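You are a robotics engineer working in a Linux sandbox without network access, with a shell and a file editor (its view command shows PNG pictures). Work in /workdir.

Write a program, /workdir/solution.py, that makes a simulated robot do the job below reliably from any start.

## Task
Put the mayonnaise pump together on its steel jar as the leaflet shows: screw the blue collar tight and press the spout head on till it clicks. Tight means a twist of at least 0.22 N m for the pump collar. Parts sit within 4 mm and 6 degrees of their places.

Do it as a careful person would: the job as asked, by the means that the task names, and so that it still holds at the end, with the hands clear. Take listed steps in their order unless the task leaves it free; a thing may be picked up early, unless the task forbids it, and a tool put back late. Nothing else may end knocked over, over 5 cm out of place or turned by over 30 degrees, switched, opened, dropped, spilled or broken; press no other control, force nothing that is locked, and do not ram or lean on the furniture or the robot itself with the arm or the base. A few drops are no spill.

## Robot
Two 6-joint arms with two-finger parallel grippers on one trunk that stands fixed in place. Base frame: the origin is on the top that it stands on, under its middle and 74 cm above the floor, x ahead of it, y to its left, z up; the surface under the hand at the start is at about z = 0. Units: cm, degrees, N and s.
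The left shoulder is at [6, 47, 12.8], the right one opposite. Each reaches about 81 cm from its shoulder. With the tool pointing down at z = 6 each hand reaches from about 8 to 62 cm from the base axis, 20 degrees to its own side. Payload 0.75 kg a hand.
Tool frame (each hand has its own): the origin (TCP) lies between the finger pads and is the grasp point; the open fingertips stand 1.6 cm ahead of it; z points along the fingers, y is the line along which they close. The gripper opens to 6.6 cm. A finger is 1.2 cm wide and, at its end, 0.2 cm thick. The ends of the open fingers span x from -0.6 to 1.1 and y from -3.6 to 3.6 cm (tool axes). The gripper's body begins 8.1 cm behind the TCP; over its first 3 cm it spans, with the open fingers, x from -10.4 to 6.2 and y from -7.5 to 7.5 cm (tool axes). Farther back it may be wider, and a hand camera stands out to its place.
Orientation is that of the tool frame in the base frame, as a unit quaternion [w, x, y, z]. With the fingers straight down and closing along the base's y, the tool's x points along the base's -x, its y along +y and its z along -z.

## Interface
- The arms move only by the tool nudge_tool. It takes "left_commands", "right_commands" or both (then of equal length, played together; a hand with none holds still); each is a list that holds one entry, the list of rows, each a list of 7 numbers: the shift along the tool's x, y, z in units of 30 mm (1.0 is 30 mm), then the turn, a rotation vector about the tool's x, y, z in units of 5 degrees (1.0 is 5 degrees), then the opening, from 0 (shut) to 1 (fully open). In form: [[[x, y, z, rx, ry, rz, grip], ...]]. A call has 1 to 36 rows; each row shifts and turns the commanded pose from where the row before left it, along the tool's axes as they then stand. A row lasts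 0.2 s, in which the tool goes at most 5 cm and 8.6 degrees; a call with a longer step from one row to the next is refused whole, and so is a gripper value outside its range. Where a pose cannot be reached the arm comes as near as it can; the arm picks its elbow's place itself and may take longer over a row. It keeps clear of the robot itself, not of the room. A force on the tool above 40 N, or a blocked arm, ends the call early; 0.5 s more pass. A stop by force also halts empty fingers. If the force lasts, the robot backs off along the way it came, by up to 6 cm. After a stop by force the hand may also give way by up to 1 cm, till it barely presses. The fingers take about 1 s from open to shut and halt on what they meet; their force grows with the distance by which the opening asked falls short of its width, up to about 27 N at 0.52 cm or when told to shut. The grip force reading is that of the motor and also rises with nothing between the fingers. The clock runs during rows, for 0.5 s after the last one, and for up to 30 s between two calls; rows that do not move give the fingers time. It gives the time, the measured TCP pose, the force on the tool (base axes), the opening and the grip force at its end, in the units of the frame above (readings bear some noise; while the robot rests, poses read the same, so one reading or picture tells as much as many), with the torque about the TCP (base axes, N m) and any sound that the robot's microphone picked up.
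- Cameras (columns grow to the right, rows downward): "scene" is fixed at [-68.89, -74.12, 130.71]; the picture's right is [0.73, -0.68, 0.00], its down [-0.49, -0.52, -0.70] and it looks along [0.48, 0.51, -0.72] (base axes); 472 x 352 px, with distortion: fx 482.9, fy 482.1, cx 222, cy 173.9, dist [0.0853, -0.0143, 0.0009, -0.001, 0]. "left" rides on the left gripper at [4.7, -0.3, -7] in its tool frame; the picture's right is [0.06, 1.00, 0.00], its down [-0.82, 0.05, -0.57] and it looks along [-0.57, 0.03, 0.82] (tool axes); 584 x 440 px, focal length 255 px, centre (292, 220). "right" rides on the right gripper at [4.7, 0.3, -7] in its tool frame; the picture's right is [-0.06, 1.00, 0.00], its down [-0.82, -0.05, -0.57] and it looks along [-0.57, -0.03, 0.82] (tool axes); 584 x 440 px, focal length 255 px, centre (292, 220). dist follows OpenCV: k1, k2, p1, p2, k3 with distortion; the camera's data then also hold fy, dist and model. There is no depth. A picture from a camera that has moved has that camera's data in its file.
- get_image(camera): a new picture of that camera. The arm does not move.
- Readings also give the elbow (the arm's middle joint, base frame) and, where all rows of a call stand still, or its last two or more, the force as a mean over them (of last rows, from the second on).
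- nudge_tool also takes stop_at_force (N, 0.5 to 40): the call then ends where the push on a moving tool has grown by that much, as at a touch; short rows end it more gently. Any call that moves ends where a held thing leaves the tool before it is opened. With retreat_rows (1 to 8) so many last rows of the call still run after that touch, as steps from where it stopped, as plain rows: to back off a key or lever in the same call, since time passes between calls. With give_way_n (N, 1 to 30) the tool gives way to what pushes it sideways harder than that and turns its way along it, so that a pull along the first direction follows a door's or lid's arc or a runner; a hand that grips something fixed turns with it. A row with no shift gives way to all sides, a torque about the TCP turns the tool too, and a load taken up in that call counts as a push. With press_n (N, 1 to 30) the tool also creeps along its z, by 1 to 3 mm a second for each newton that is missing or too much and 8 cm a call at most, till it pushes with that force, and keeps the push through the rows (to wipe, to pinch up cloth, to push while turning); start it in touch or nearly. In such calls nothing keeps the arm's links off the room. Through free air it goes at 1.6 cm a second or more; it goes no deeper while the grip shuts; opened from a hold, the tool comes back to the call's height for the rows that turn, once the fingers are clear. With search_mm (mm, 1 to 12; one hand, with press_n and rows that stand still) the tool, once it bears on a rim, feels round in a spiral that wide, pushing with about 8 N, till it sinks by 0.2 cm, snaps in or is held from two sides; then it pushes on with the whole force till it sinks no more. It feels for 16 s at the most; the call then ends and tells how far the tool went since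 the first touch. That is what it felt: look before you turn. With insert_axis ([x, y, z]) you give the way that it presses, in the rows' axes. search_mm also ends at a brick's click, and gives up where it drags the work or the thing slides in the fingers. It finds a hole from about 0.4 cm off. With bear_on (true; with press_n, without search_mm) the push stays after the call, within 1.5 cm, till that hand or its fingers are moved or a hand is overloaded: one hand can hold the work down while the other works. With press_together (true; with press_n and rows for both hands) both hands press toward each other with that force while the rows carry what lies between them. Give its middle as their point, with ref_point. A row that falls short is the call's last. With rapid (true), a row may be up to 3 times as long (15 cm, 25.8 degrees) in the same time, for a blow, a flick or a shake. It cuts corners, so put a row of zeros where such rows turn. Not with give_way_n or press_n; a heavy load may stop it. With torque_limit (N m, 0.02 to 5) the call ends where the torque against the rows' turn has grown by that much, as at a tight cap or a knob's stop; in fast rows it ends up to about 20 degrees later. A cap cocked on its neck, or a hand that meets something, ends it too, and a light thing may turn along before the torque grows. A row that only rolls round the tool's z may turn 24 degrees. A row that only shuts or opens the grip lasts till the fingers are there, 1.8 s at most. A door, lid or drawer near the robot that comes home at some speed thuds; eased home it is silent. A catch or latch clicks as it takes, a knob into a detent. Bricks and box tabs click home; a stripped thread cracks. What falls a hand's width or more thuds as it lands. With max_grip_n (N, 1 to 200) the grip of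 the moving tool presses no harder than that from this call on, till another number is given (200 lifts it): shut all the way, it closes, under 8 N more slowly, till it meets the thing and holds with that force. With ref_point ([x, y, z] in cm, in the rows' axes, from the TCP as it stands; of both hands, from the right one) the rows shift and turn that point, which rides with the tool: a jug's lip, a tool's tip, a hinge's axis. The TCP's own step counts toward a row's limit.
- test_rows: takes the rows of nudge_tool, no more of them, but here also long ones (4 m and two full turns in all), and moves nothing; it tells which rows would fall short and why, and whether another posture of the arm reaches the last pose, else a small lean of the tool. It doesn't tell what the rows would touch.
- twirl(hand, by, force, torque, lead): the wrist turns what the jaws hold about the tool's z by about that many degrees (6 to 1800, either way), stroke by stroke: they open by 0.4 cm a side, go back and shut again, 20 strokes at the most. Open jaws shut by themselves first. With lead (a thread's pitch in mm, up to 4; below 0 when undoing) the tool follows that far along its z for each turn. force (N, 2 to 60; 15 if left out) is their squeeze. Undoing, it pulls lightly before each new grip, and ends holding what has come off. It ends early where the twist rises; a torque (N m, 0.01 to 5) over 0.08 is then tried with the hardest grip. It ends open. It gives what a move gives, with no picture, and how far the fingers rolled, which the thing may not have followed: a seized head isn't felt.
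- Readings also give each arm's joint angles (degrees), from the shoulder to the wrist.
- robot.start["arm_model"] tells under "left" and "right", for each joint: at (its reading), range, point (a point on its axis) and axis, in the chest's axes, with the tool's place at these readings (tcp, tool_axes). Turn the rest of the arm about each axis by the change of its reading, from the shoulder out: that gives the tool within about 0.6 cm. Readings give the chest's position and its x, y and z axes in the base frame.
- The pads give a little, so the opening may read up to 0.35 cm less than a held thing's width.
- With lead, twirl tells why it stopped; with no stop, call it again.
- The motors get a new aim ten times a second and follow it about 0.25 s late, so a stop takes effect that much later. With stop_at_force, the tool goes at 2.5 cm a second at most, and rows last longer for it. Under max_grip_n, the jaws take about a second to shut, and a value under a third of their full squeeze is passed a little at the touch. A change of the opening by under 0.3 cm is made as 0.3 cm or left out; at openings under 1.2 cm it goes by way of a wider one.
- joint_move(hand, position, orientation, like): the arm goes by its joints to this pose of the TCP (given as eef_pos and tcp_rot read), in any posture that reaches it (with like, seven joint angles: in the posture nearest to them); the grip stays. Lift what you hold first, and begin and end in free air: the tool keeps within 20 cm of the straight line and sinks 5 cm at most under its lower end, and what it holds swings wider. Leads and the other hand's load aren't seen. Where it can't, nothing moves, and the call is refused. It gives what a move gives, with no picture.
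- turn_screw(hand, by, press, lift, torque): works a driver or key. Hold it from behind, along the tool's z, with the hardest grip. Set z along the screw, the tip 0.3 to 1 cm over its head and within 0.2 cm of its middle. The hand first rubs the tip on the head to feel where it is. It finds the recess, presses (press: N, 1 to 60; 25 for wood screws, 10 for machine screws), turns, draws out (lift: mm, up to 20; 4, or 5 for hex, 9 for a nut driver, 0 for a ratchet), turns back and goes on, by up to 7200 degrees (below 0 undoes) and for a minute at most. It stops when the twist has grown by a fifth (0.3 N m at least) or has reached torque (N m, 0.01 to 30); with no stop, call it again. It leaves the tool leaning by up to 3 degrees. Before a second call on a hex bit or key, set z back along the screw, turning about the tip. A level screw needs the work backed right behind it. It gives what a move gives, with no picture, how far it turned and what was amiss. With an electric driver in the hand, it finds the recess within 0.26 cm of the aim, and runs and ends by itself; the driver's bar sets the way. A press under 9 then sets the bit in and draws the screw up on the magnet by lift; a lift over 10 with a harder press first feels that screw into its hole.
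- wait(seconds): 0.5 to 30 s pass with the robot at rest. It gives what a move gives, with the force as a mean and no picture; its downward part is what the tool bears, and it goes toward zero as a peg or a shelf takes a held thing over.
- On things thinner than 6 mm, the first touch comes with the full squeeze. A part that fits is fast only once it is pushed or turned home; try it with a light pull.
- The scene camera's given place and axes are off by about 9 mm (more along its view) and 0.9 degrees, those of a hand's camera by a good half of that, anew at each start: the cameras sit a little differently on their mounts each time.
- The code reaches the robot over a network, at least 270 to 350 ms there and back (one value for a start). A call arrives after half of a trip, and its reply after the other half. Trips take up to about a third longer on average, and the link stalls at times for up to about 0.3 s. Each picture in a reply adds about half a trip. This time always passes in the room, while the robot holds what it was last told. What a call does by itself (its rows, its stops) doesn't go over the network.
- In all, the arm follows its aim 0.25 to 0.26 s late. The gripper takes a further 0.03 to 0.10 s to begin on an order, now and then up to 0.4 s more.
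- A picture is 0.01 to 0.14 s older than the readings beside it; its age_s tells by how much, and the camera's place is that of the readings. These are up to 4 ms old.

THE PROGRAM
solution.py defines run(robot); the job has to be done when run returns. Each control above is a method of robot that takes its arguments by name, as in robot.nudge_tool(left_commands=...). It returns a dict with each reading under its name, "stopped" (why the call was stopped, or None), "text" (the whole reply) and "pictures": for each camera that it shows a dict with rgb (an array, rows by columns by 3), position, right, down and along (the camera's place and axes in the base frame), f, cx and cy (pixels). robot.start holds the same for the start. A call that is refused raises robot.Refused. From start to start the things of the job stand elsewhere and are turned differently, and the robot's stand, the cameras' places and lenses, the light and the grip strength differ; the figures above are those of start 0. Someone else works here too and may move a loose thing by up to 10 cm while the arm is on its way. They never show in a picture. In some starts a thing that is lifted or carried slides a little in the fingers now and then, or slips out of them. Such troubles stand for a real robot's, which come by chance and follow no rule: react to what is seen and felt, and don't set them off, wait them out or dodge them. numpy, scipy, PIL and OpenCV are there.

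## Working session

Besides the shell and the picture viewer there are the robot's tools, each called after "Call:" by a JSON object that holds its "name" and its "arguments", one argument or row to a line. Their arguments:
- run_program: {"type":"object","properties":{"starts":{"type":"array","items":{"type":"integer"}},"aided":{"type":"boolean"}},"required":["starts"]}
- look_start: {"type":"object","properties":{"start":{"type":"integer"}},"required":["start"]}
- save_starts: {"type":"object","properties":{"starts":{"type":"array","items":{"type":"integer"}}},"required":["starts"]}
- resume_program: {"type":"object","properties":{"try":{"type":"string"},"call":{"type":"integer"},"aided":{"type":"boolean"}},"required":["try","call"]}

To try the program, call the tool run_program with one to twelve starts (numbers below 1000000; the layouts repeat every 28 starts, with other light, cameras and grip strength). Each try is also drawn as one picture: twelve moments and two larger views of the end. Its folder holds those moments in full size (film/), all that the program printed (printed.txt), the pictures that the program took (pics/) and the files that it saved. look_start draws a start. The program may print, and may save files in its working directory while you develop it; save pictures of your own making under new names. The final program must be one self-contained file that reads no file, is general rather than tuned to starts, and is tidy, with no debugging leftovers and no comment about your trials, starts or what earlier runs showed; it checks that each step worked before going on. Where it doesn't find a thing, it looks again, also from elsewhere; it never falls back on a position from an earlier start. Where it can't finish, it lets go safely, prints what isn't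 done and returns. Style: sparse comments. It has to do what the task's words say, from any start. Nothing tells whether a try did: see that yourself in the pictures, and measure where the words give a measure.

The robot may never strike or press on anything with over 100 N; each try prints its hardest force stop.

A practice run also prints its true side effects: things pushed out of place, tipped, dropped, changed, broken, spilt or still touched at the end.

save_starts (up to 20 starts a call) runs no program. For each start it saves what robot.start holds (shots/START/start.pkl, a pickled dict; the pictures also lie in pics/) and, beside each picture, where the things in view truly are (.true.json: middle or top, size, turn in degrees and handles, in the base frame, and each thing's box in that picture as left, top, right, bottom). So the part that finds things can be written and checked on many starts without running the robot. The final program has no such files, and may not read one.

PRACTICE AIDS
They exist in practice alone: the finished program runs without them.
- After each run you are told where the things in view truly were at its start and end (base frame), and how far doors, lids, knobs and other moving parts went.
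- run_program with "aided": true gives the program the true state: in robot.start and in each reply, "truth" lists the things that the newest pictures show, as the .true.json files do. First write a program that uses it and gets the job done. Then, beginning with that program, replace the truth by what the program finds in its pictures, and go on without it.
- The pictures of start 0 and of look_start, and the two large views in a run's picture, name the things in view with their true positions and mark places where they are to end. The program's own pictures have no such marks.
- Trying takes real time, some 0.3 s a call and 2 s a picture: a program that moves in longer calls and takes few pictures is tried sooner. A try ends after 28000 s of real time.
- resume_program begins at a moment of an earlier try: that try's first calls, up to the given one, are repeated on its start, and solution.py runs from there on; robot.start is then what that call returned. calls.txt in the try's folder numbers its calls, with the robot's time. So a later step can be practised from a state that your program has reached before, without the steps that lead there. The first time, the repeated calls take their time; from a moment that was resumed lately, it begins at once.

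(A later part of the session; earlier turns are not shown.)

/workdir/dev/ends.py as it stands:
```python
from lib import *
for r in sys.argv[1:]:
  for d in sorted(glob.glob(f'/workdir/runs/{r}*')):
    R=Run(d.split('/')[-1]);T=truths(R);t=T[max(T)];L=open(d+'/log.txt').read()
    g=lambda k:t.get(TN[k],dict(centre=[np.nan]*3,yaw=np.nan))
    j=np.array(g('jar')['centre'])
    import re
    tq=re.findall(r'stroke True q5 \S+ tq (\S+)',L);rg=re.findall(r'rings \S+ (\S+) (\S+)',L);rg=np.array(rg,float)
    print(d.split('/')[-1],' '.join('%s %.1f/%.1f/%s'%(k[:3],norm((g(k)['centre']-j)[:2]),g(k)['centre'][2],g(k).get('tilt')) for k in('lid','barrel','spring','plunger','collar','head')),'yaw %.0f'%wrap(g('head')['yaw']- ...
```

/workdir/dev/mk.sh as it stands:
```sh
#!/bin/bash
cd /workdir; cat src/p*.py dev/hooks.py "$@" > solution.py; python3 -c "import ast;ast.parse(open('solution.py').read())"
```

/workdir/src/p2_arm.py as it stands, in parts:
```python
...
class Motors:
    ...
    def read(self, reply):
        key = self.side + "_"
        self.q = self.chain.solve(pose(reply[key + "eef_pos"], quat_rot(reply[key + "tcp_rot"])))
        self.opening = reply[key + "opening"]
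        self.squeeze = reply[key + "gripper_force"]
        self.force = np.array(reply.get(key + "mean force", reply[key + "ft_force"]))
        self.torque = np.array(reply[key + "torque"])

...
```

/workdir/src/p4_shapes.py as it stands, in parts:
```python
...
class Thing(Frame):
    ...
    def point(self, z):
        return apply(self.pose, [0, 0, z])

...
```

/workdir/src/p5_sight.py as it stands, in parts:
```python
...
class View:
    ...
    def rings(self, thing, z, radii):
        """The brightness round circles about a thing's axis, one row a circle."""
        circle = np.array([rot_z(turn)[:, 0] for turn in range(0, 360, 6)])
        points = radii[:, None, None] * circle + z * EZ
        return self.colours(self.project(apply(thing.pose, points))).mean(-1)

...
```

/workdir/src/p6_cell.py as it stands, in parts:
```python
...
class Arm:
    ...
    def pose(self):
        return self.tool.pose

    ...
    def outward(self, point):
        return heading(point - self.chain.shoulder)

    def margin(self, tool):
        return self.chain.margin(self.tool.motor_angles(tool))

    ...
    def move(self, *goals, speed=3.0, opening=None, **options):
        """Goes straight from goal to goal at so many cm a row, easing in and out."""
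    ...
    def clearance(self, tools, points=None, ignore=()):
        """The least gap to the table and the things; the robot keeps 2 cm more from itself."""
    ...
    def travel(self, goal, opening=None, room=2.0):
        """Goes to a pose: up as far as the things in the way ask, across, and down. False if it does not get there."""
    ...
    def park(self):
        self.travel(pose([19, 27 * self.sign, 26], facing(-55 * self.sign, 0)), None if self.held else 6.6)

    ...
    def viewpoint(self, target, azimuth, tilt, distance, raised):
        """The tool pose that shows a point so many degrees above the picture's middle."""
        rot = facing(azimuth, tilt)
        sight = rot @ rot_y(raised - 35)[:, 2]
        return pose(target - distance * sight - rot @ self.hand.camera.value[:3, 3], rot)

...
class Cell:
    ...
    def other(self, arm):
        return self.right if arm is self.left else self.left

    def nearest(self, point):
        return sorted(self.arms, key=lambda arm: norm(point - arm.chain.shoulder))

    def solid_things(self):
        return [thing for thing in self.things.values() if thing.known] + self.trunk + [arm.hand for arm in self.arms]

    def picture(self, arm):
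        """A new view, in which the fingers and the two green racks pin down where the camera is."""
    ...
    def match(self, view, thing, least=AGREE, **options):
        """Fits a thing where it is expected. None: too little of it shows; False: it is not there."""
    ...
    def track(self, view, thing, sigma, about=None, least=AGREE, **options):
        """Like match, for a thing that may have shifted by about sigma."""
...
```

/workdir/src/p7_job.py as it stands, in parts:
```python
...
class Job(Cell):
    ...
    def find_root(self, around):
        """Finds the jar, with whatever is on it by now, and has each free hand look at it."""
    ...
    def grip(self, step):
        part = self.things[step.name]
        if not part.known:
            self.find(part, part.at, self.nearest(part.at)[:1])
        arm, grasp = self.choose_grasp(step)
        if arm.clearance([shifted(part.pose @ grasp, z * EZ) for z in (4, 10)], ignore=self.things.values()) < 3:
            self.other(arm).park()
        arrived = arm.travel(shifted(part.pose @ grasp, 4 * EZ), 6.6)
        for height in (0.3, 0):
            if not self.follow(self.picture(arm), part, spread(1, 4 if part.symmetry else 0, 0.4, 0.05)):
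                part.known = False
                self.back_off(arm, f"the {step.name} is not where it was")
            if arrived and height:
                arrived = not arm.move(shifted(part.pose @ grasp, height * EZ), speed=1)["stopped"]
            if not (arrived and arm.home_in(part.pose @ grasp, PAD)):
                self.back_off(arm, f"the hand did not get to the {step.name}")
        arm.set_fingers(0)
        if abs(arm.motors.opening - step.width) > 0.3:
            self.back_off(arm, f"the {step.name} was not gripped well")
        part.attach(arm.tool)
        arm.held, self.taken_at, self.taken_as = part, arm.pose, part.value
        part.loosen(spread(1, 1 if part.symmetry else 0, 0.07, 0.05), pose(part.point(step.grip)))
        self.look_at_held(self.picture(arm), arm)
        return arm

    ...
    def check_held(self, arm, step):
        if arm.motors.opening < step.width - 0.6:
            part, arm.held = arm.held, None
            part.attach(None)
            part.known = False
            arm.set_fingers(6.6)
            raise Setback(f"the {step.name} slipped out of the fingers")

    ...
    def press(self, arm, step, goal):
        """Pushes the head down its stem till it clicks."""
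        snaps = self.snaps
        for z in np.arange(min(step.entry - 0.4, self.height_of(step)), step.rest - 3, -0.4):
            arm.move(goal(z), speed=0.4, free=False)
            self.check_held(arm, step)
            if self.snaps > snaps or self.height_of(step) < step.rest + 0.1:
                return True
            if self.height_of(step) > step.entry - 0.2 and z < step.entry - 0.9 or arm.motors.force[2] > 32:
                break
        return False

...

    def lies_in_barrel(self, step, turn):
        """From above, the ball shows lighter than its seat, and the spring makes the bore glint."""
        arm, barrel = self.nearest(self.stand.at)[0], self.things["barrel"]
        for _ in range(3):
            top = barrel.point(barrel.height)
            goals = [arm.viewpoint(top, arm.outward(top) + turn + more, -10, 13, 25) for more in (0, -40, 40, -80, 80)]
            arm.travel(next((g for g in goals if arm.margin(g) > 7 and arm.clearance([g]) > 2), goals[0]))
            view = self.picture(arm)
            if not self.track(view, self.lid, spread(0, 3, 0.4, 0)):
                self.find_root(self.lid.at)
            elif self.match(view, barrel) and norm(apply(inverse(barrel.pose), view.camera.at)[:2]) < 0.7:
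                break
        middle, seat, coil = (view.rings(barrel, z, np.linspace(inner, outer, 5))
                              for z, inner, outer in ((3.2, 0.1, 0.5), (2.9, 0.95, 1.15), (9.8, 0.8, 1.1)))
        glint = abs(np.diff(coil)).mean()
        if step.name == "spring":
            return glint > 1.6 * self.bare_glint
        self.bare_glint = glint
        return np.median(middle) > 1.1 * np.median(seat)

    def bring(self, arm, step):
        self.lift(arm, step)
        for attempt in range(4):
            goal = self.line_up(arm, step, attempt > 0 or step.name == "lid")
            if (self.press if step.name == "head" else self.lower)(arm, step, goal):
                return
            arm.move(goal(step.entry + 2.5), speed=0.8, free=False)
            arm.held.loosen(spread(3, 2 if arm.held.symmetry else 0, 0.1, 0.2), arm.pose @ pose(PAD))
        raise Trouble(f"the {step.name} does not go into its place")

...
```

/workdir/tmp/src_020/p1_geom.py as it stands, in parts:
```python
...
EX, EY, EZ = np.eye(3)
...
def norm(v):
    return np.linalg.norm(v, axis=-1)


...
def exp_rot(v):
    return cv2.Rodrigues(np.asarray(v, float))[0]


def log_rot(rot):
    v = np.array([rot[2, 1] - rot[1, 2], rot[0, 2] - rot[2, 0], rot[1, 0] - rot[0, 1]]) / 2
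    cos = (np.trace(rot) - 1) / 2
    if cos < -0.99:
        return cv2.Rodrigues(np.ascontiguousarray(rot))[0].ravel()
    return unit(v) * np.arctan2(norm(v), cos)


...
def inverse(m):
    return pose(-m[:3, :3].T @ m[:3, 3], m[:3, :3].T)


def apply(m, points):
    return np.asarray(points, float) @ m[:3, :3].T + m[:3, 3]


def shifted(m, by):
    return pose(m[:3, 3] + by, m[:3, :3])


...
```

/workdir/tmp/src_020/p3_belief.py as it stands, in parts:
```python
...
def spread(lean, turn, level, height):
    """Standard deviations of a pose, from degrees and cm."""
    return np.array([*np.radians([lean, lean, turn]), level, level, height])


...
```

View /workdir/tmp/m.png

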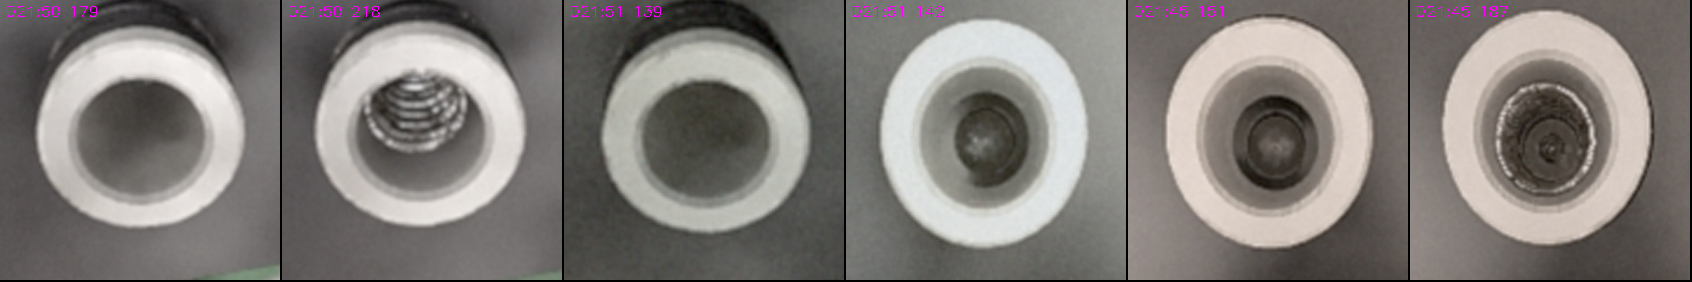

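```bash
cd /workdir && python3 - <<'E'
def sub(f,a,b,n=1):
    s=open(f).read();assert s.count(a)>=1,(f,a);open(f,'w').write(s.replace(a,b,n))
J='src/p7_job.py'
s=open(J).read();a=s.index("    def lies_in_barrel(");b=s.index("    def bring(")
s=s[:a]+'''    def look_down_barrel(self, turn):
        """A view from straight over the barrel, or None."""
        barrel = self.things["barrel"]
        for _ in range(3):
            top = barrel.point(barrel.height)
            for arm, more in product(self.nearest(top), (0, -40, 40, -80, 80)):
                goal = arm.viewpoint(top, arm.outward(top) + turn + more, -10, 13, 25)
                if arm.margin(goal) > 7 and arm.clearance([goal], ignore=[self.other(arm).hand]) > 2:
                    break
            else:
                return None
            self.make_way(arm, [goal])
            arm.travel(goal)
            view = self.picture(arm)
            if not self.track(view, self.lid, spread(0, 3, 0.4, 0)):
                self.find_root(self.lid.at)
            elif self.match(view, barrel) and norm(apply(inverse(barrel.pose), view.camera.at)[:2]) < 0.7:
                return view

    def lies_in_barrel(self, step, turn):
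        """From above, the ball shows lighter than its seat, and the spring makes the bore glint."""
        view = self.look_down_barrel(turn)
        if not view:
            return False
        middle, seat, coil = (view.rings(self.things["barrel"], z, np.linspace(inner, outer, 5))
                              for z, inner, outer in ((3.2, 0.1, 0.5), (2.9, 0.95, 1.15), (9.8, 0.8, 1.1)))
        glint = abs(np.diff(coil)).mean()
        if step.name == "spring":
            return glint > 1.6 * self.bare_glint
        self.bare_glint = glint
        return np.median(middle) > 1.1 * np.median(seat)

'''+s[b:]
open(J,'w').write(s)
sub(J,"""        if arm.clearance([shifted(part.pose @ grasp, z * EZ) for z in (4, 10)], ignore=self.things.values()) < 3:
            self.other(arm).park()
""","""        self.make_way(arm, [shifted(part.pose @ grasp, z * EZ) for z in (4, 10)])
""")
sub('src/p6_cell.py',"    def solid_things(",'''    def make_way(self, arm, tools):
        """Parks the other hand if it is near one of these poses."""
        if arm.clearance(tools, ignore=[*self.things.values(), *self.trunk]) < 3:
            self.other(arm).park()

    def solid_things(''')
sub(J,'''        """Pushes the head down its stem till it clicks."""
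        snaps = self.snaps
''','''        """Pushes the head down its stem till it clicks, keeping it level as the arm yields."""
        snaps, righting = self.snaps, np.zeros(3)
''')
sub(J,"""            arm.move(goal(z), speed=0.4, free=False)
            self.check_held(arm, step)
            if self.snaps""","""            arm.move(pose(goal(z)[:3, 3], exp_rot(righting) @ goal(z)[:3, :3]), speed=0.4, free=False)
            righting = (righting + 0.8 * log_rot(goal(z)[:3, :3] @ arm.pose[:3, :3].T)).clip(-0.07, 0.07)
            self.check_held(arm, step)
            if self.snaps""")
E
sed -i 's/_wrap(View,.rings./_wrap(View,"rings"/' dev/full.py; dev/mk.sh dev/full.py
```

```text
(no output)
```

Call:
{"name": "run_program", "arguments": {
  "starts": [45,49,51,53,54,55,56,57,58,59,60,61],
  "aided": true
}}

```text
start 45: the program ran to its end; ended at 952 s after 466 calls; force stops 0; side effects: none; picture: runs/024_start45/film.png
truly, at the start (base frame, cm): pump jar middle [13.0, -0.4, 5.2], turned -90.0 degrees; pump lid middle [13.9, 24.4, 2.5], turned -84.0 degrees; pump barrel middle [15.0, -28.0, 6.5], turned -90.0 degrees; valve ball middle [8.5, -22.0, 2.4], turned -90.0 degrees; pump spring middle [15.0, -22.0, 3.3], turned -90.0 degrees; pump plunger middle [8.5, -28.0, 3.8], turned -90.0 degrees; pump collar middle [4.0, 23.4, 1.9], turned -84.0 degrees; spout head middle [11.6, 13.6, 1.9], turned -84.0 degrees; draining stand middle [12.0, -25.0, 2.7], turned -90.0 degrees; mayonnaise pump leaflet middle [41.2, -0.6, 13.3], turned -96.0 degrees
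truly, at the end (base frame, cm): pump jar middle [13.0, -0.4, 5.2], turned -90.0 degrees; pump lid middle [13.0, -0.4, 11.2], turned -92.0 degrees; pump plunger middle [13.1, -0.3, 15.3], turned -60.0 degrees; pump collar middle [13.0, -0.4, 13.0], turned -78.0 degrees; spout head middle [9.7, -0.2, 18.1], turned -92.0 degrees; draining stand middle [12.0, -25.0, 2.7], turned -90.0 degrees; draining board middle [11.3, 20.6, 0.4], turned -84.0 degrees; mayonnaise pump leaflet middle [41.2, -0.6, 13.3], turned -96.0 degrees
[201] lowered spring False [-0.45  0.23 10.65] lean 1.3 yaw -10.0 F [2.1 5.2 8.3]
[223] lowered spring False [-0.23  0.09 10.7 ] lean 1.2 yaw -10.1 F [0.1 3.4 7.9]
[237] lowered spring False [-0.3   0.12 10.7 ] lean 1.2 yaw -10.4 F [-0.1 -3.1  4. ]

start 49: the program ran to its end; ended at 966 s after 469 calls; force stops 0; side effects: none; picture: runs/024_start49/film.png
truly, at the start (base frame, cm): pump jar middle [13.9, -8.0, 5.2], turned -115.0 degrees; pump lid middle [14.0, 24.5, 2.5], turned -87.0 degrees; pump barrel middle [14.1, -28.0, 6.5], turned -90.0 degrees; pump spring middle [14.1, -22.0, 3.3], turned -90.0 degrees; pump plunger middle [7.6, -28.1, 3.8], turned -90.0 degrees; pump collar middle [4.0, 24.0, 1.9], turned -87.0 degrees; spout head middle [11.2, 13.9, 1.9], turned -87.0 degrees; draining stand middle [11.1, -25.0, 2.7], turned -90.0 degrees; mayonnaise pump leaflet middle [39.6, -4.2, 13.3], turned -100.0 degrees; green t-shirt middle [34.2, -72.8, 4.4], its own corners (two of the hem, then the upper outer ends) [[24.7, -73.7, 0.5], [35.2, -70.8, 0.2], [26.1, -85.7, 1.2], [27.2, -66.8, 0.1]], the middle of its top edge [45.3, -76.0, 0.5], 12% lying open
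truly, at the end (base frame, cm): pump jar middle [13.8, -7.8, 5.2], turned -117.0 degrees; pump lid middle [13.8, -7.7, 11.2], turned -116.0 degrees; pump plunger middle [13.8, -7.7, 15.3], turned -64.0 degrees; pump collar middle [13.8, -7.7, 13.0], turned -74.0 degrees; spout head middle [10.8, -6.2, 18.1], turned -117.0 degrees; draining stand middle [11.1, -25.1, 2.7], turned -90.0 degrees; draining board middle [11.2, 20.8, 0.4], turned -87.0 degrees; mayonnaise pump leaflet middle [39.6, -4.2, 13.3], turned -100.0 degrees
truly, parts that move: brown delivery carton left bottom flap turns from 90 (shut) to 0 (open) degrees: 0 at the start, 0 to 0 on the way, 0 at the end; brown delivery carton front bottom flap turns from 90 (shut) to 0 (open) degrees: 0 at the start, 0 to 0 on the way, 0 at the end
the lid slipped out of the fingers; trying again
[54] found lid [13.55 24.94  0.81] yaw 9.5 lean 0.0
the lid slipped out of the fingers; trying again
[72] found lid [13.86 25.01  0.81] yaw 2.6 lean 0.0
[318] lowered collar False [ 0.17 -0.18  4.47] lean 1.3 yaw 41.9 F [-1.3 15.4  1.7]

start 51: the program ran to its end; ended at 764 s after 359 calls; force stops 0; side effects: none; picture: runs/024_start51/film.png
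truly, at the start (base frame, cm): pump jar middle [16.4, 5.4, 5.2], turned -96.0 degrees; pump lid middle [19.7, 27.3, 2.5], turned -91.0 degrees; pump barrel middle [20.0, -23.0, 6.5], turned -90.0 degrees; valve ball middle [13.5, -17.0, 2.4], turned -90.0 degrees; pump spring middle [20.0, -17.0, 3.3], turned -90.0 degrees; pump plunger middle [13.5, -23.0, 3.8], turned -90.0 degrees; pump collar middle [9.7, 27.4, 1.9], turned -91.0 degrees; spout head middle [16.2, 16.8, 1.9], turned -91.0 degrees; mayonnaise pump leaflet middle [42.3, 4.7, 13.3], turned -92.0 degrees; draining board middle [16.7, 23.8, 0.4], turned -91.0 degrees; draining stand middle [17.0, -20.0, 2.7], turned -90.0 degrees
truly, at the end (base frame, cm): pump jar middle [16.4, 5.4, 5.2], turned -97.0 degrees; pump lid middle [16.4, 5.5, 11.2], turned -97.0 degrees; pump plunger middle [16.3, 5.5, 15.3], turned -82.0 degrees; pump collar middle [16.4, 5.5, 13.0], turned -97.0 degrees; spout head middle [13.0, 5.9, 18.1], turned -96.0 degrees; draining board middle [16.7, 23.8, 0.4], turned -91.0 degrees; draining stand middle [17.1, -20.1, 2.7], turned -90.0 degrees; mayonnaise pump leaflet middle [42.3, 4.7, 13.3], turned -92.0 degrees

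start 53: the program ran to its end; ended at 780 s after 377 calls; force stops 1, the hardest at 42 N; side effects: none; picture: runs/024_start53/film.png
truly, at the start (base frame, cm): pump jar middle [16.6, -2.5, 5.2], turned -79.0 degrees; pump lid middle [19.0, 27.2, 2.5], turned -92.0 degrees; pump barrel middle [20.0, -23.0, 6.5], turned -90.0 degrees; valve ball middle [13.5, -17.0, 2.4], turned -90.0 degrees; pump spring middle [20.0, -17.0, 3.3], turned -90.0 degrees; pump plunger middle [13.5, -23.0, 3.8], turned -90.0 degrees; pump collar middle [9.0, 27.5, 1.9], turned -92.0 degrees; spout head middle [15.2, 16.8, 1.9], turned -92.0 degrees; mayonnaise pump leaflet middle [44.5, 9.6, 13.3], turned -97.0 degrees; draining stand middle [17.0, -20.0, 2.7], turned -90.0 degrees; draining board middle [15.8, 23.8, 0.4], turned -92.0 degrees
truly, at the end (base frame, cm): pump jar middle [16.6, -2.5, 5.2], turned -79.0 degrees; pump lid middle [16.6, -2.4, 11.2], turned -80.0 degrees; pump plunger middle [16.5, -2.5, 15.3], turned -78.0 degrees; pump collar middle [16.6, -2.4, 13.0], turned -102.0 degrees; spout head middle [15.2, 16.8, 1.9], turned -92.0 degrees; draining stand middle [16.8, -20.0, 2.7], turned -90.0 degrees; draining board middle [15.8, 23.8, 0.4], turned -92.0 degrees; mayonnaise pump leaflet middle [44.5, 9.6, 13.3], turned -97.0 degrees
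[250] lowered collar False [-0.25 -0.12  4.37] lean 1.3 yaw -8.5 F [-0.9  0.6  4.1]
the head is not where it was; trying again
[372] TROUBLE the head was not found
[376] NOT DONE ['fit the head']

start 54: the program ran to its end; ended at 888 s after 424 calls; force stops 0; side effects: none; picture: runs/024_start54/film.png
truly, at the start (base frame, cm): pump jar middle [18.1, 0.0, 5.2], turned -77.0 degrees; pump lid middle [19.3, 27.8, 2.5], turned -95.0 degrees; pump barrel middle [20.0, -23.0, 6.5], turned -90.0 degrees; valve ball middle [13.5, -17.0, 2.4], turned -90.0 degrees; pump spring middle [20.0, -17.0, 3.3], turned -90.0 degrees; pump plunger middle [13.5, -23.0, 3.8], turned -90.0 degrees; pump collar middle [9.4, 28.8, 1.9], turned -95.0 degrees; spout head middle [15.0, 17.7, 1.9], turned -95.0 degrees; mayonnaise pump leaflet middle [40.3, -4.3, 13.3], turned -95.0 degrees; draining stand middle [17.0, -20.0, 2.7], turned -90.0 degrees; draining board middle [16.0, 24.6, 0.4], turned -95.0 degrees
truly, at the end (base frame, cm): pump jar middle [18.1, 0.0, 5.2], turned -77.0 degrees; pump lid middle [18.0, 0.1, 11.2], turned -166.0 degrees; pump plunger middle [17.9, 0.0, 15.3], turned -86.0 degrees; pump collar middle [18.0, 0.1, 13.0], turned -101.0 degrees; spout head middle [14.7, -0.8, 18.1], turned -76.0 degrees; draining board middle [14.8, 25.0, 0.4], turned -98.0 degrees; draining stand middle [17.0, -20.0, 2.7], turned -90.0 degrees; mayonnaise pump leaflet middle [40.3, -4.3, 13.3], turned -95.0 degrees
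the lid slipped out of the fingers; trying again
[73] found lid [19.3  28.68  0.8 ] yaw 76.2 lean 0.0
the head slid in the fingers; trying again

start 55: the program ran to its end; ended at 766 s after 362 calls; force stops 0; side effects: none; picture: runs/024_start55/film.png
truly, at the start (base frame, cm): pump jar middle [14.0, -3.5, 5.2], turned -103.0 degrees; pump lid middle [14.9, 23.8, 2.5], turned -88.0 degrees; pump barrel middle [15.0, -28.0, 6.5], turned -90.0 degrees; valve ball middle [8.5, -22.0, 2.4], turned -90.0 degrees; pump spring middle [15.0, -22.0, 3.3], turned -90.0 degrees; pump plunger middle [8.5, -28.0, 3.8], turned -90.0 degrees; pump collar middle [4.9, 23.4, 1.9], turned -88.0 degrees; spout head middle [11.8, 13.2, 1.9], turned -88.0 degrees; green t-shirt middle [34.2, -72.8, 4.4], its own corners (two of the hem, then the upper outer ends) [[24.7, -73.7, 0.5], [35.2, -70.8, 0.2], [26.1, -85.7, 1.2], [27.2, -66.8, 0.1]], the middle of its top edge [45.3, -76.0, 0.5], 12% lying open; draining board middle [12.0, 20.2, 0.4], turned -88.0 degrees; draining stand middle [12.0, -25.0, 2.7], turned -90.0 degrees
truly, at the end (base frame, cm): pump jar middle [14.0, -3.5, 5.2], turned -103.0 degrees; pump lid middle [13.9, -3.6, 11.2], turned -103.0 degrees; pump plunger middle [13.9, -3.7, 15.3], turned -64.0 degrees; pump collar middle [13.9, -3.6, 13.0], turned -89.0 degrees; spout head middle [10.7, -2.8, 18.1], turned -104.0 degrees; draining stand middle [12.0, -25.1, 2.7], turned -90.0 degrees; draining board middle [12.0, 20.2, 0.4], turned -88.0 degrees; mayonnaise pump leaflet middle [42.4, -3.7, 13.3], turned -94.0 degrees

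start 56: the program ran to its end; ended at 433 s after 194 calls; force stops 0; side effects: none; picture: runs/024_start56/film.png
truly, at the start (base frame, cm): pump jar middle [16.1, 3.6, 5.2], turned -104.0 degrees; pump lid middle [19.3, 27.8, 2.5], turned -93.0 degrees; pump barrel middle [20.0, -23.0, 6.5], turned -90.0 degrees; valve ball middle [13.5, -17.0, 2.4], turned -90.0 degrees; pump spring middle [20.0, -17.0, 3.3], turned -90.0 degrees; pump plunger middle [13.5, -23.0, 3.8], turned -90.0 degrees; pump collar middle [9.4, 28.4, 1.9], turned -93.0 degrees; spout head middle [15.4, 17.5, 1.9], turned -93.0 degrees; mayonnaise pump leaflet middle [43.8, 0.6, 13.3], turned -99.0 degrees; draining stand middle [17.0, -20.0, 2.7], turned -90.0 degrees; draining board middle [16.1, 24.5, 0.4], turned -93.0 degrees
truly, at the end (base frame, cm): pump jar middle [16.1, 3.6, 5.2], turned -104.0 degrees; pump lid middle [16.1, 3.6, 11.2], turned -105.0 degrees; pump barrel middle [16.2, 3.6, 8.1], turned -74.0 degrees; valve ball middle [16.3, 3.6, 6.3], turned -87.0 degrees; pump spring middle [20.0, -17.0, 3.3], turned -90.0 degrees; pump plunger middle [13.5, -23.1, 3.8], turned -90.0 degrees; pump collar middle [9.4, 28.4, 1.9], turned -93.0 degrees; spout head middle [15.4, 17.5, 1.9], turned -93.0 degrees; draining board middle [16.1, 24.5, 0.4], turned -93.0 degrees; draining stand middle [17.0, -20.1, 2.7], turned -90.0 degrees; mayonnaise pump leaflet middle [43.8, 0.6, 13.3], turned -99.0 degrees
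the spring is not where it was; trying again
[191] TROUBLE the spring was not found
[193] NOT DONE ['fit the spring', 'fit the plunger', 'fit the collar', 'fit the head', 'screw the collar tight']

start 57: the program ran to its end; ended at 741 s after 348 calls; force stops 0; side effects: none; picture: runs/024_start57/film.png
truly, at the start (base frame, cm): pump jar middle [18.3, 0.7, 5.2], turned -123.0 degrees; pump lid middle [19.8, 27.8, 2.5], turned -99.0 degrees; pump barrel middle [20.0, -23.0, 6.5], turned -90.0 degrees; valve ball middle [13.5, -17.0, 2.4], turned -90.0 degrees; pump spring middle [20.0, -17.0, 3.3], turned -90.0 degrees; pump plunger middle [13.5, -23.0, 3.8], turned -90.0 degrees; pump collar middle [10.0, 29.4, 1.9], turned -99.0 degrees; spout head middle [14.9, 18.0, 1.9], turned -99.0 degrees; mayonnaise pump leaflet middle [43.9, -4.3, 13.3], turned -99.0 degrees; draining stand middle [17.0, -20.0, 2.7], turned -90.0 degrees; draining board middle [16.3, 24.8, 0.4], turned -99.0 degrees
truly, at the end (base frame, cm): pump jar middle [18.3, 0.7, 5.2], turned -123.0 degrees; pump lid middle [18.3, 0.6, 11.2], turned -124.0 degrees; pump plunger middle [18.3, 0.6, 15.3], turned -87.0 degrees; pump collar middle [18.3, 0.6, 13.0], turned -103.0 degrees; spout head middle [15.5, 2.5, 18.1], turned -124.0 degrees; draining board middle [16.3, 24.8, 0.4], turned -99.0 degrees; draining stand middle [16.9, -20.0, 2.7], turned -90.0 degrees; mayonnaise pump leaflet middle [43.9, -4.3, 13.3], turned -99.0 degrees

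start 58: the program ran to its end; ended at 750 s after 357 calls; force stops 0; side effects: none; picture: runs/024_start58/film.png
truly, at the start (base frame, cm): pump jar middle [16.1, 2.6, 5.2], turned -115.0 degrees; pump lid middle [19.6, 27.3, 2.5], turned -91.0 degrees; pump barrel middle [20.0, -23.0, 6.5], turned -90.0 degrees; pump spring middle [20.0, -17.0, 3.3], turned -90.0 degrees; pump plunger middle [13.5, -23.0, 3.8], turned -90.0 degrees; pump collar middle [9.6, 27.4, 1.9], turned -91.0 degrees; spout head middle [16.1, 16.9, 1.9], turned -91.0 degrees; mayonnaise pump leaflet middle [41.7, 3.9, 13.3], turned -97.0 degrees; draining stand middle [17.0, -20.0, 2.7], turned -90.0 degrees; draining board middle [16.5, 23.8, 0.4], turned -91.0 degrees
truly, at the end (base frame, cm): pump jar middle [16.1, 2.6, 5.2], turned -115.0 degrees; pump lid middle [16.1, 2.7, 11.2], turned -115.0 degrees; pump collar middle [16.1, 2.7, 13.0], turned -103.0 degrees; spout head middle [13.1, 4.1, 18.2], turned -115.0 degrees; draining board middle [16.5, 23.8, 0.4], turned -91.0 degrees; draining stand middle [17.0, -20.2, 2.7], turned -90.0 degrees; mayonnaise pump leaflet middle [41.7, 3.9, 13.3], turned -97.0 degrees

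start 59: the program ran to its end; ended at 788 s after 351 calls; force stops 0; side effects: none; picture: runs/024_start59/film.png
truly, at the start (base frame, cm): pump jar middle [19.0, 6.8, 5.2], turned -83.0 degrees; pump lid middle [19.3, 29.8, 2.5], turned -87.0 degrees; pump barrel middle [18.5, -23.2, 6.5], turned -89.0 degrees; valve ball middle [11.9, -17.3, 2.4], turned -89.0 degrees; pump spring middle [18.4, -17.2, 3.3], turned -89.0 degrees; pump plunger middle [12.0, -23.3, 3.8], turned -89.0 degrees; pump collar middle [9.3, 29.4, 1.9], turned -87.0 degrees; spout head middle [16.4, 19.2, 1.9], turned -87.0 degrees; mayonnaise pump leaflet middle [46.4, -8.6, 13.3], turned -88.0 degrees; draining stand middle [15.4, -20.3, 2.7], turned -89.0 degrees; draining board middle [16.5, 26.2, 0.4], turned -87.0 degrees
truly, at the end (base frame, cm): pump jar middle [19.1, 6.8, 5.2], turned -84.0 degrees; pump lid middle [19.1, 6.7, 11.2], turned -84.0 degrees; pump plunger middle [19.1, 6.7, 15.3], turned -95.0 degrees; pump collar middle [19.1, 6.7, 13.0], turned -94.0 degrees; spout head middle [15.8, 6.3, 18.1], turned -84.0 degrees; draining board middle [16.5, 26.2, 0.4], turned -87.0 degrees; draining stand middle [15.3, -20.4, 2.7], turned -89.0 degrees; mayonnaise pump leaflet middle [46.4, -8.6, 13.3], turned -88.0 degrees
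the head is not where it was; trying again
[317] found head [22.89 24.75  0.8 ] yaw -86.3 lean 0.0

start 60: the program ran to its end; ended at 786 s after 372 calls; force stops 0; side effects: none; picture: runs/024_start60/film.png
truly, at the start (base frame, cm): pump jar middle [17.9, -3.9, 5.2], turned -62.0 degrees; pump lid middle [19.3, 28.7, 2.5], turned -95.0 degrees; pump barrel middle [20.0, -23.0, 6.5], turned -90.0 degrees; valve ball middle [13.5, -17.0, 2.4], turned -90.0 degrees; pump spring middle [20.0, -17.0, 3.3], turned -90.0 degrees; pump plunger middle [13.5, -23.0, 3.8], turned -90.0 degrees; pump collar middle [9.3, 29.5, 1.9], turned -95.0 degrees; spout head middle [15.0, 18.5, 1.9], turned -95.0 degrees; mayonnaise pump leaflet middle [43.8, 3.6, 13.3], turned -105.0 degrees; draining stand middle [17.0, -20.0, 2.7], turned -90.0 degrees; draining board middle [16.0, 25.5, 0.4], turned -95.0 degrees
truly, at the end (base frame, cm): pump jar middle [17.9, -3.9, 5.2], turned -62.0 degrees; pump lid middle [17.9, -3.8, 11.2], turned -152.0 degrees; pump collar middle [17.9, -3.8, 13.0], turned -102.0 degrees; spout head middle [14.9, -5.4, 18.1], turned -62.0 degrees; draining board middle [16.0, 25.5, 0.4], turned -95.0 degrees; draining stand middle [17.0, -19.9, 2.7], turned -90.0 degrees; mayonnaise pump leaflet middle [43.8, 3.6, 13.3], turned -105.0 degrees

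start 61: the program ran to its end; ended at 815 s after 385 calls; force stops 0; side effects: none; picture: runs/024_start61/film.png
truly, at the start (base frame, cm): pump jar middle [13.6, -3.4, 5.2], turned -78.0 degrees; pump lid middle [14.9, 25.0, 2.5], turned -96.0 degrees; pump barrel middle [15.0, -28.0, 6.5], turned -90.0 degrees; pump spring middle [15.0, -22.0, 3.3], turned -90.0 degrees; pump plunger middle [8.5, -28.0, 3.8], turned -90.0 degrees; pump collar middle [5.0, 26.0, 1.9], turned -96.0 degrees; spout head middle [10.5, 14.9, 1.9], turned -96.0 degrees; draining stand middle [12.0, -25.0, 2.7], turned -90.0 degrees; green t-shirt middle [34.2, -72.8, 4.4], its own corners (two of the hem, then the upper outer ends) [[24.7, -73.7, 0.5], [35.2, -70.8, 0.2], [26.1, -85.7, 1.2], [27.2, -66.8, 0.1]], the middle of its top edge [45.3, -76.0, 0.5], 12% lying open; draining board middle [11.6, 21.8, 0.4], turned -96.0 degrees
truly, at the end (base frame, cm): pump jar middle [13.6, -3.4, 5.2], turned -78.0 degrees; pump lid middle [13.6, -3.4, 11.2], turned -79.0 degrees; pump plunger middle [13.6, -3.4, 15.3], turned -62.0 degrees; pump collar middle [13.6, -3.4, 13.0], turned -110.0 degrees; spout head middle [10.3, -4.0, 18.2], turned -79.0 degrees; draining stand middle [11.9, -25.1, 2.7], turned -90.0 degrees; draining board middle [11.6, 21.8, 0.4], turned -96.0 degrees; mayonnaise pump leaflet middle [40.6, -2.0, 13.3], turned -104.0 degrees
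the collar is not where it was; trying again
[216] found collar [10.73 20.51  0.79] yaw -0.0 lean 0.0
```

```bash
cd /workdir/dev && python3 ends.py 024 | cut -c5- | sed 's/ bar [^ ]* spr [^ ]*//'; grep -B3 -A2 STOPPED ../runs/024_start53/log.txt | grep -B3 -A2 -i force | cut -c1-200; sed -n '/== head 0/,$p' ../runs/024_start53/log.txt | cut -c1-190; grep -E "^\[(12|23)\]" ../runs/024_start53/log.txt | grep -o "head.*"; sed -n '/== spring 0/,$p' ../runs/024_start56/log.txt | cut -c1-190
```

```text
start45 lid 0.0/11.2/0 plu 0.1/15.3/0 col 0.0/13.0/0 hea 3.3/18.1/1 yaw -2 tq ['0.51'] ball 1.9 spr 2.7 2
start49 lid 0.1/11.2/0 plu 0.1/15.3/0 col 0.1/13.0/0 hea 3.4/18.1/2 yaw 0 tq ['0.51'] ball 1.9 spr 3.4 2
start51 lid 0.1/11.2/0 plu 0.1/15.3/0 col 0.1/13.0/0 hea 3.4/18.1/1 yaw 1 tq ['0.48'] ball 3.1 spr 4.5 2
start53 lid 0.1/11.2/0 plu 0.1/15.3/0 col 0.1/13.0/0 hea 19.4/1.9/0 yaw -13 tq ['0.52'] ball 1.4 spr 3.1 2
start54 lid 0.1/11.2/0 plu 0.2/15.3/0 col 0.1/13.0/0 hea 3.5/18.1/1 yaw 1 tq ['0.57'] ball 1.9 spr 2.8 2
start55 lid 0.1/11.2/0 plu 0.2/15.3/0 col 0.1/13.0/0 hea 3.4/18.1/0 yaw -1 tq ['0.60'] ball 1.9 spr 3.4 2
start56 lid 0.0/11.2/0 plu 26.8/3.8/0 col 25.7/1.9/0 hea 13.9/1.9/0 yaw 11 tq []  1
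start57 lid 0.1/11.2/0 plu 0.1/15.3/0 col 0.1/13.0/0 hea 3.3/18.1/1 yaw -1 tq ['0.50'] ball 2.1 spr 2.7 2
start58 lid 0.1/11.2/0 plu 0.0/15.3/0 col 0.1/13.0/0 hea 3.4/18.2/1 yaw 0 tq ['0.53'] ball 2.9 spr 3.0 2
start59 lid 0.1/11.2/0 plu 0.1/15.3/0 col 0.1/13.0/0 hea 3.3/18.1/0 yaw 0 tq ['0.52'] ball 3.3 spr 3.4 2
start60 lid 0.1/11.2/0 plu 0.1/15.3/0 col 0.1/13.0/0 hea 3.4/18.1/0 yaw 0 tq ['0.49'] ball 1.8 spr 3.7 2
start61 lid 0.0/11.2/0 plu 0.0/15.3/0 col 0.0/13.0/0 hea 3.4/18.2/1 yaw -1 tq ['0.50'] ball 1.7 spr 3.0 2
[281] inspected collar [-0.01  0.02  3.25] lean 0.1 yaw -8.6
[281] == screw 0 t=559
[289] look right right hand 0.90/90 stand 1.00/22 lid 1.00/45 plunger 0.95/36 collar 1.00/71
[290] STOPPED stopped in row 12 (left hand): the force on the tool passed its limit at 42 N (the readings are from after the stop) (hand on the other arm); the commanded pose is now the measured one
[291] look right right hand 0.90/90 stand 1.00/56 lid 1.00/63 plunger 0.87/33 collar 1.00/74
[303] stroke False q5 159 tq 0.11 [ 0.   -0.01  3.25] lean 0.1 yaw -8.6 lid [16.77 -3.14  9.53] yaw 100.9 lean 0.0
[351] == head 0 t=730
[351] grasp left az -33 tilt 0 head [18.97 16.15  0.8 ] yaw -92.8 lean 0.0
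[357] look left left hand 0.87/69 head 0.00/0 head 0.00/0
[360] SETBACK the head is not where it was
[360] == head 1 t=742
[360] find head
[363] look left left hand 0.89/71 head 0.54/25 head 0.13/12 head 0.00/0 head 0.10/4 head 0.12/13 head 0.00/0 head 0.57/26 head 0.14/6
[366] look left left hand 0.80/65 head 0.54/26 head 0.00/0 head 0.19/4 head 0.12/8 head 0.00/0 head 0.54/26 head 0.00/0 head 0.24/12
[369] look left left hand 0.85/70 head 0.00/0 head 0.00/0 head 0.00/0 head 0.25/30 head 0.00/0 head 0.00/0 head 0.18/14 head 0.20/21
[372] TROUBLE the head was not found
[372] look left left hand 0.86/69 head 0.00/0 head 0.43/9 head 0.92/12 head 0.00/0 head 0.00/0 head 0.85/11 head 0.33/7 head 0.00/0
[376] NOT DONE ['fit the head']
[376] == end t=779
head 0.93/111 head 0.57/69 head 0.93/111 head 0.58/69 head 0.84/117 head 0.57/82 head 0.54/77 head 0.56/80
[166] == spring 0 t=363
[166] grasp right az 70 tilt 20 spring [ 19.61 -16.83   0.8 ] yaw -89.7 lean 0.0
[169] look right right hand 0.93/93 stand 1.00/36 spring 0.78/70 spring 0.86/78
[174] look right right hand 0.91/91 stand 0.97/35 spring 0.59/54 spring 0.71/65
[177] SETBACK the spring is not where it was
[177] == spring 1 t=389
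[177] find spring
[179] look right right hand 0.92/92 stand 1.00/95 spring 0.92/44 spring 0.82/53 spring 0.24/15 spring 0.49/27 spring 0.71/57 spring 0.69/61 spring 0.57/25 spring 0.13/12
[181] look right right hand 0.93/93 stand 0.81/74 spring 0.47/27
[183] look right right hand 0.84/84 stand 0.99/84 spring 0.56/35 spring 0.76/35 spring 0.42/25 spring 0.25/19 spring 0.64/56 spring 0.48/30 spring 0.44/37 spring 0.26/23
[185] look right right hand 0.95/95 stand 1.00/96 spring 0.92/46 spring 0.60/38 spring 0.06/2 spring 0.46/29 spring 0.91/67 spring 0.57/50 spring 0.46/36 spring 0.19/16
[187] look right right hand 0.93/93 stand 0.88/78 spring 0.02/1
[189] look right right hand 0.95/95 stand 0.94/73 spring 0.86/56 spring 0.23/9 spring 0.07/2 spring 0.37/22 spring 0.80/72 spring 0.46/32 spring 0.34/23 spring 0.24/22
[191] TROUBLE the spring was not found
[191] look right right hand 0.90/90 stand 1.00/78 spring 0.64/57
[193] NOT DONE ['fit the spring', 'fit the plunger', 'fit the collar', 'fit the head', 'screw the collar tight']
[193] == end t=432
```

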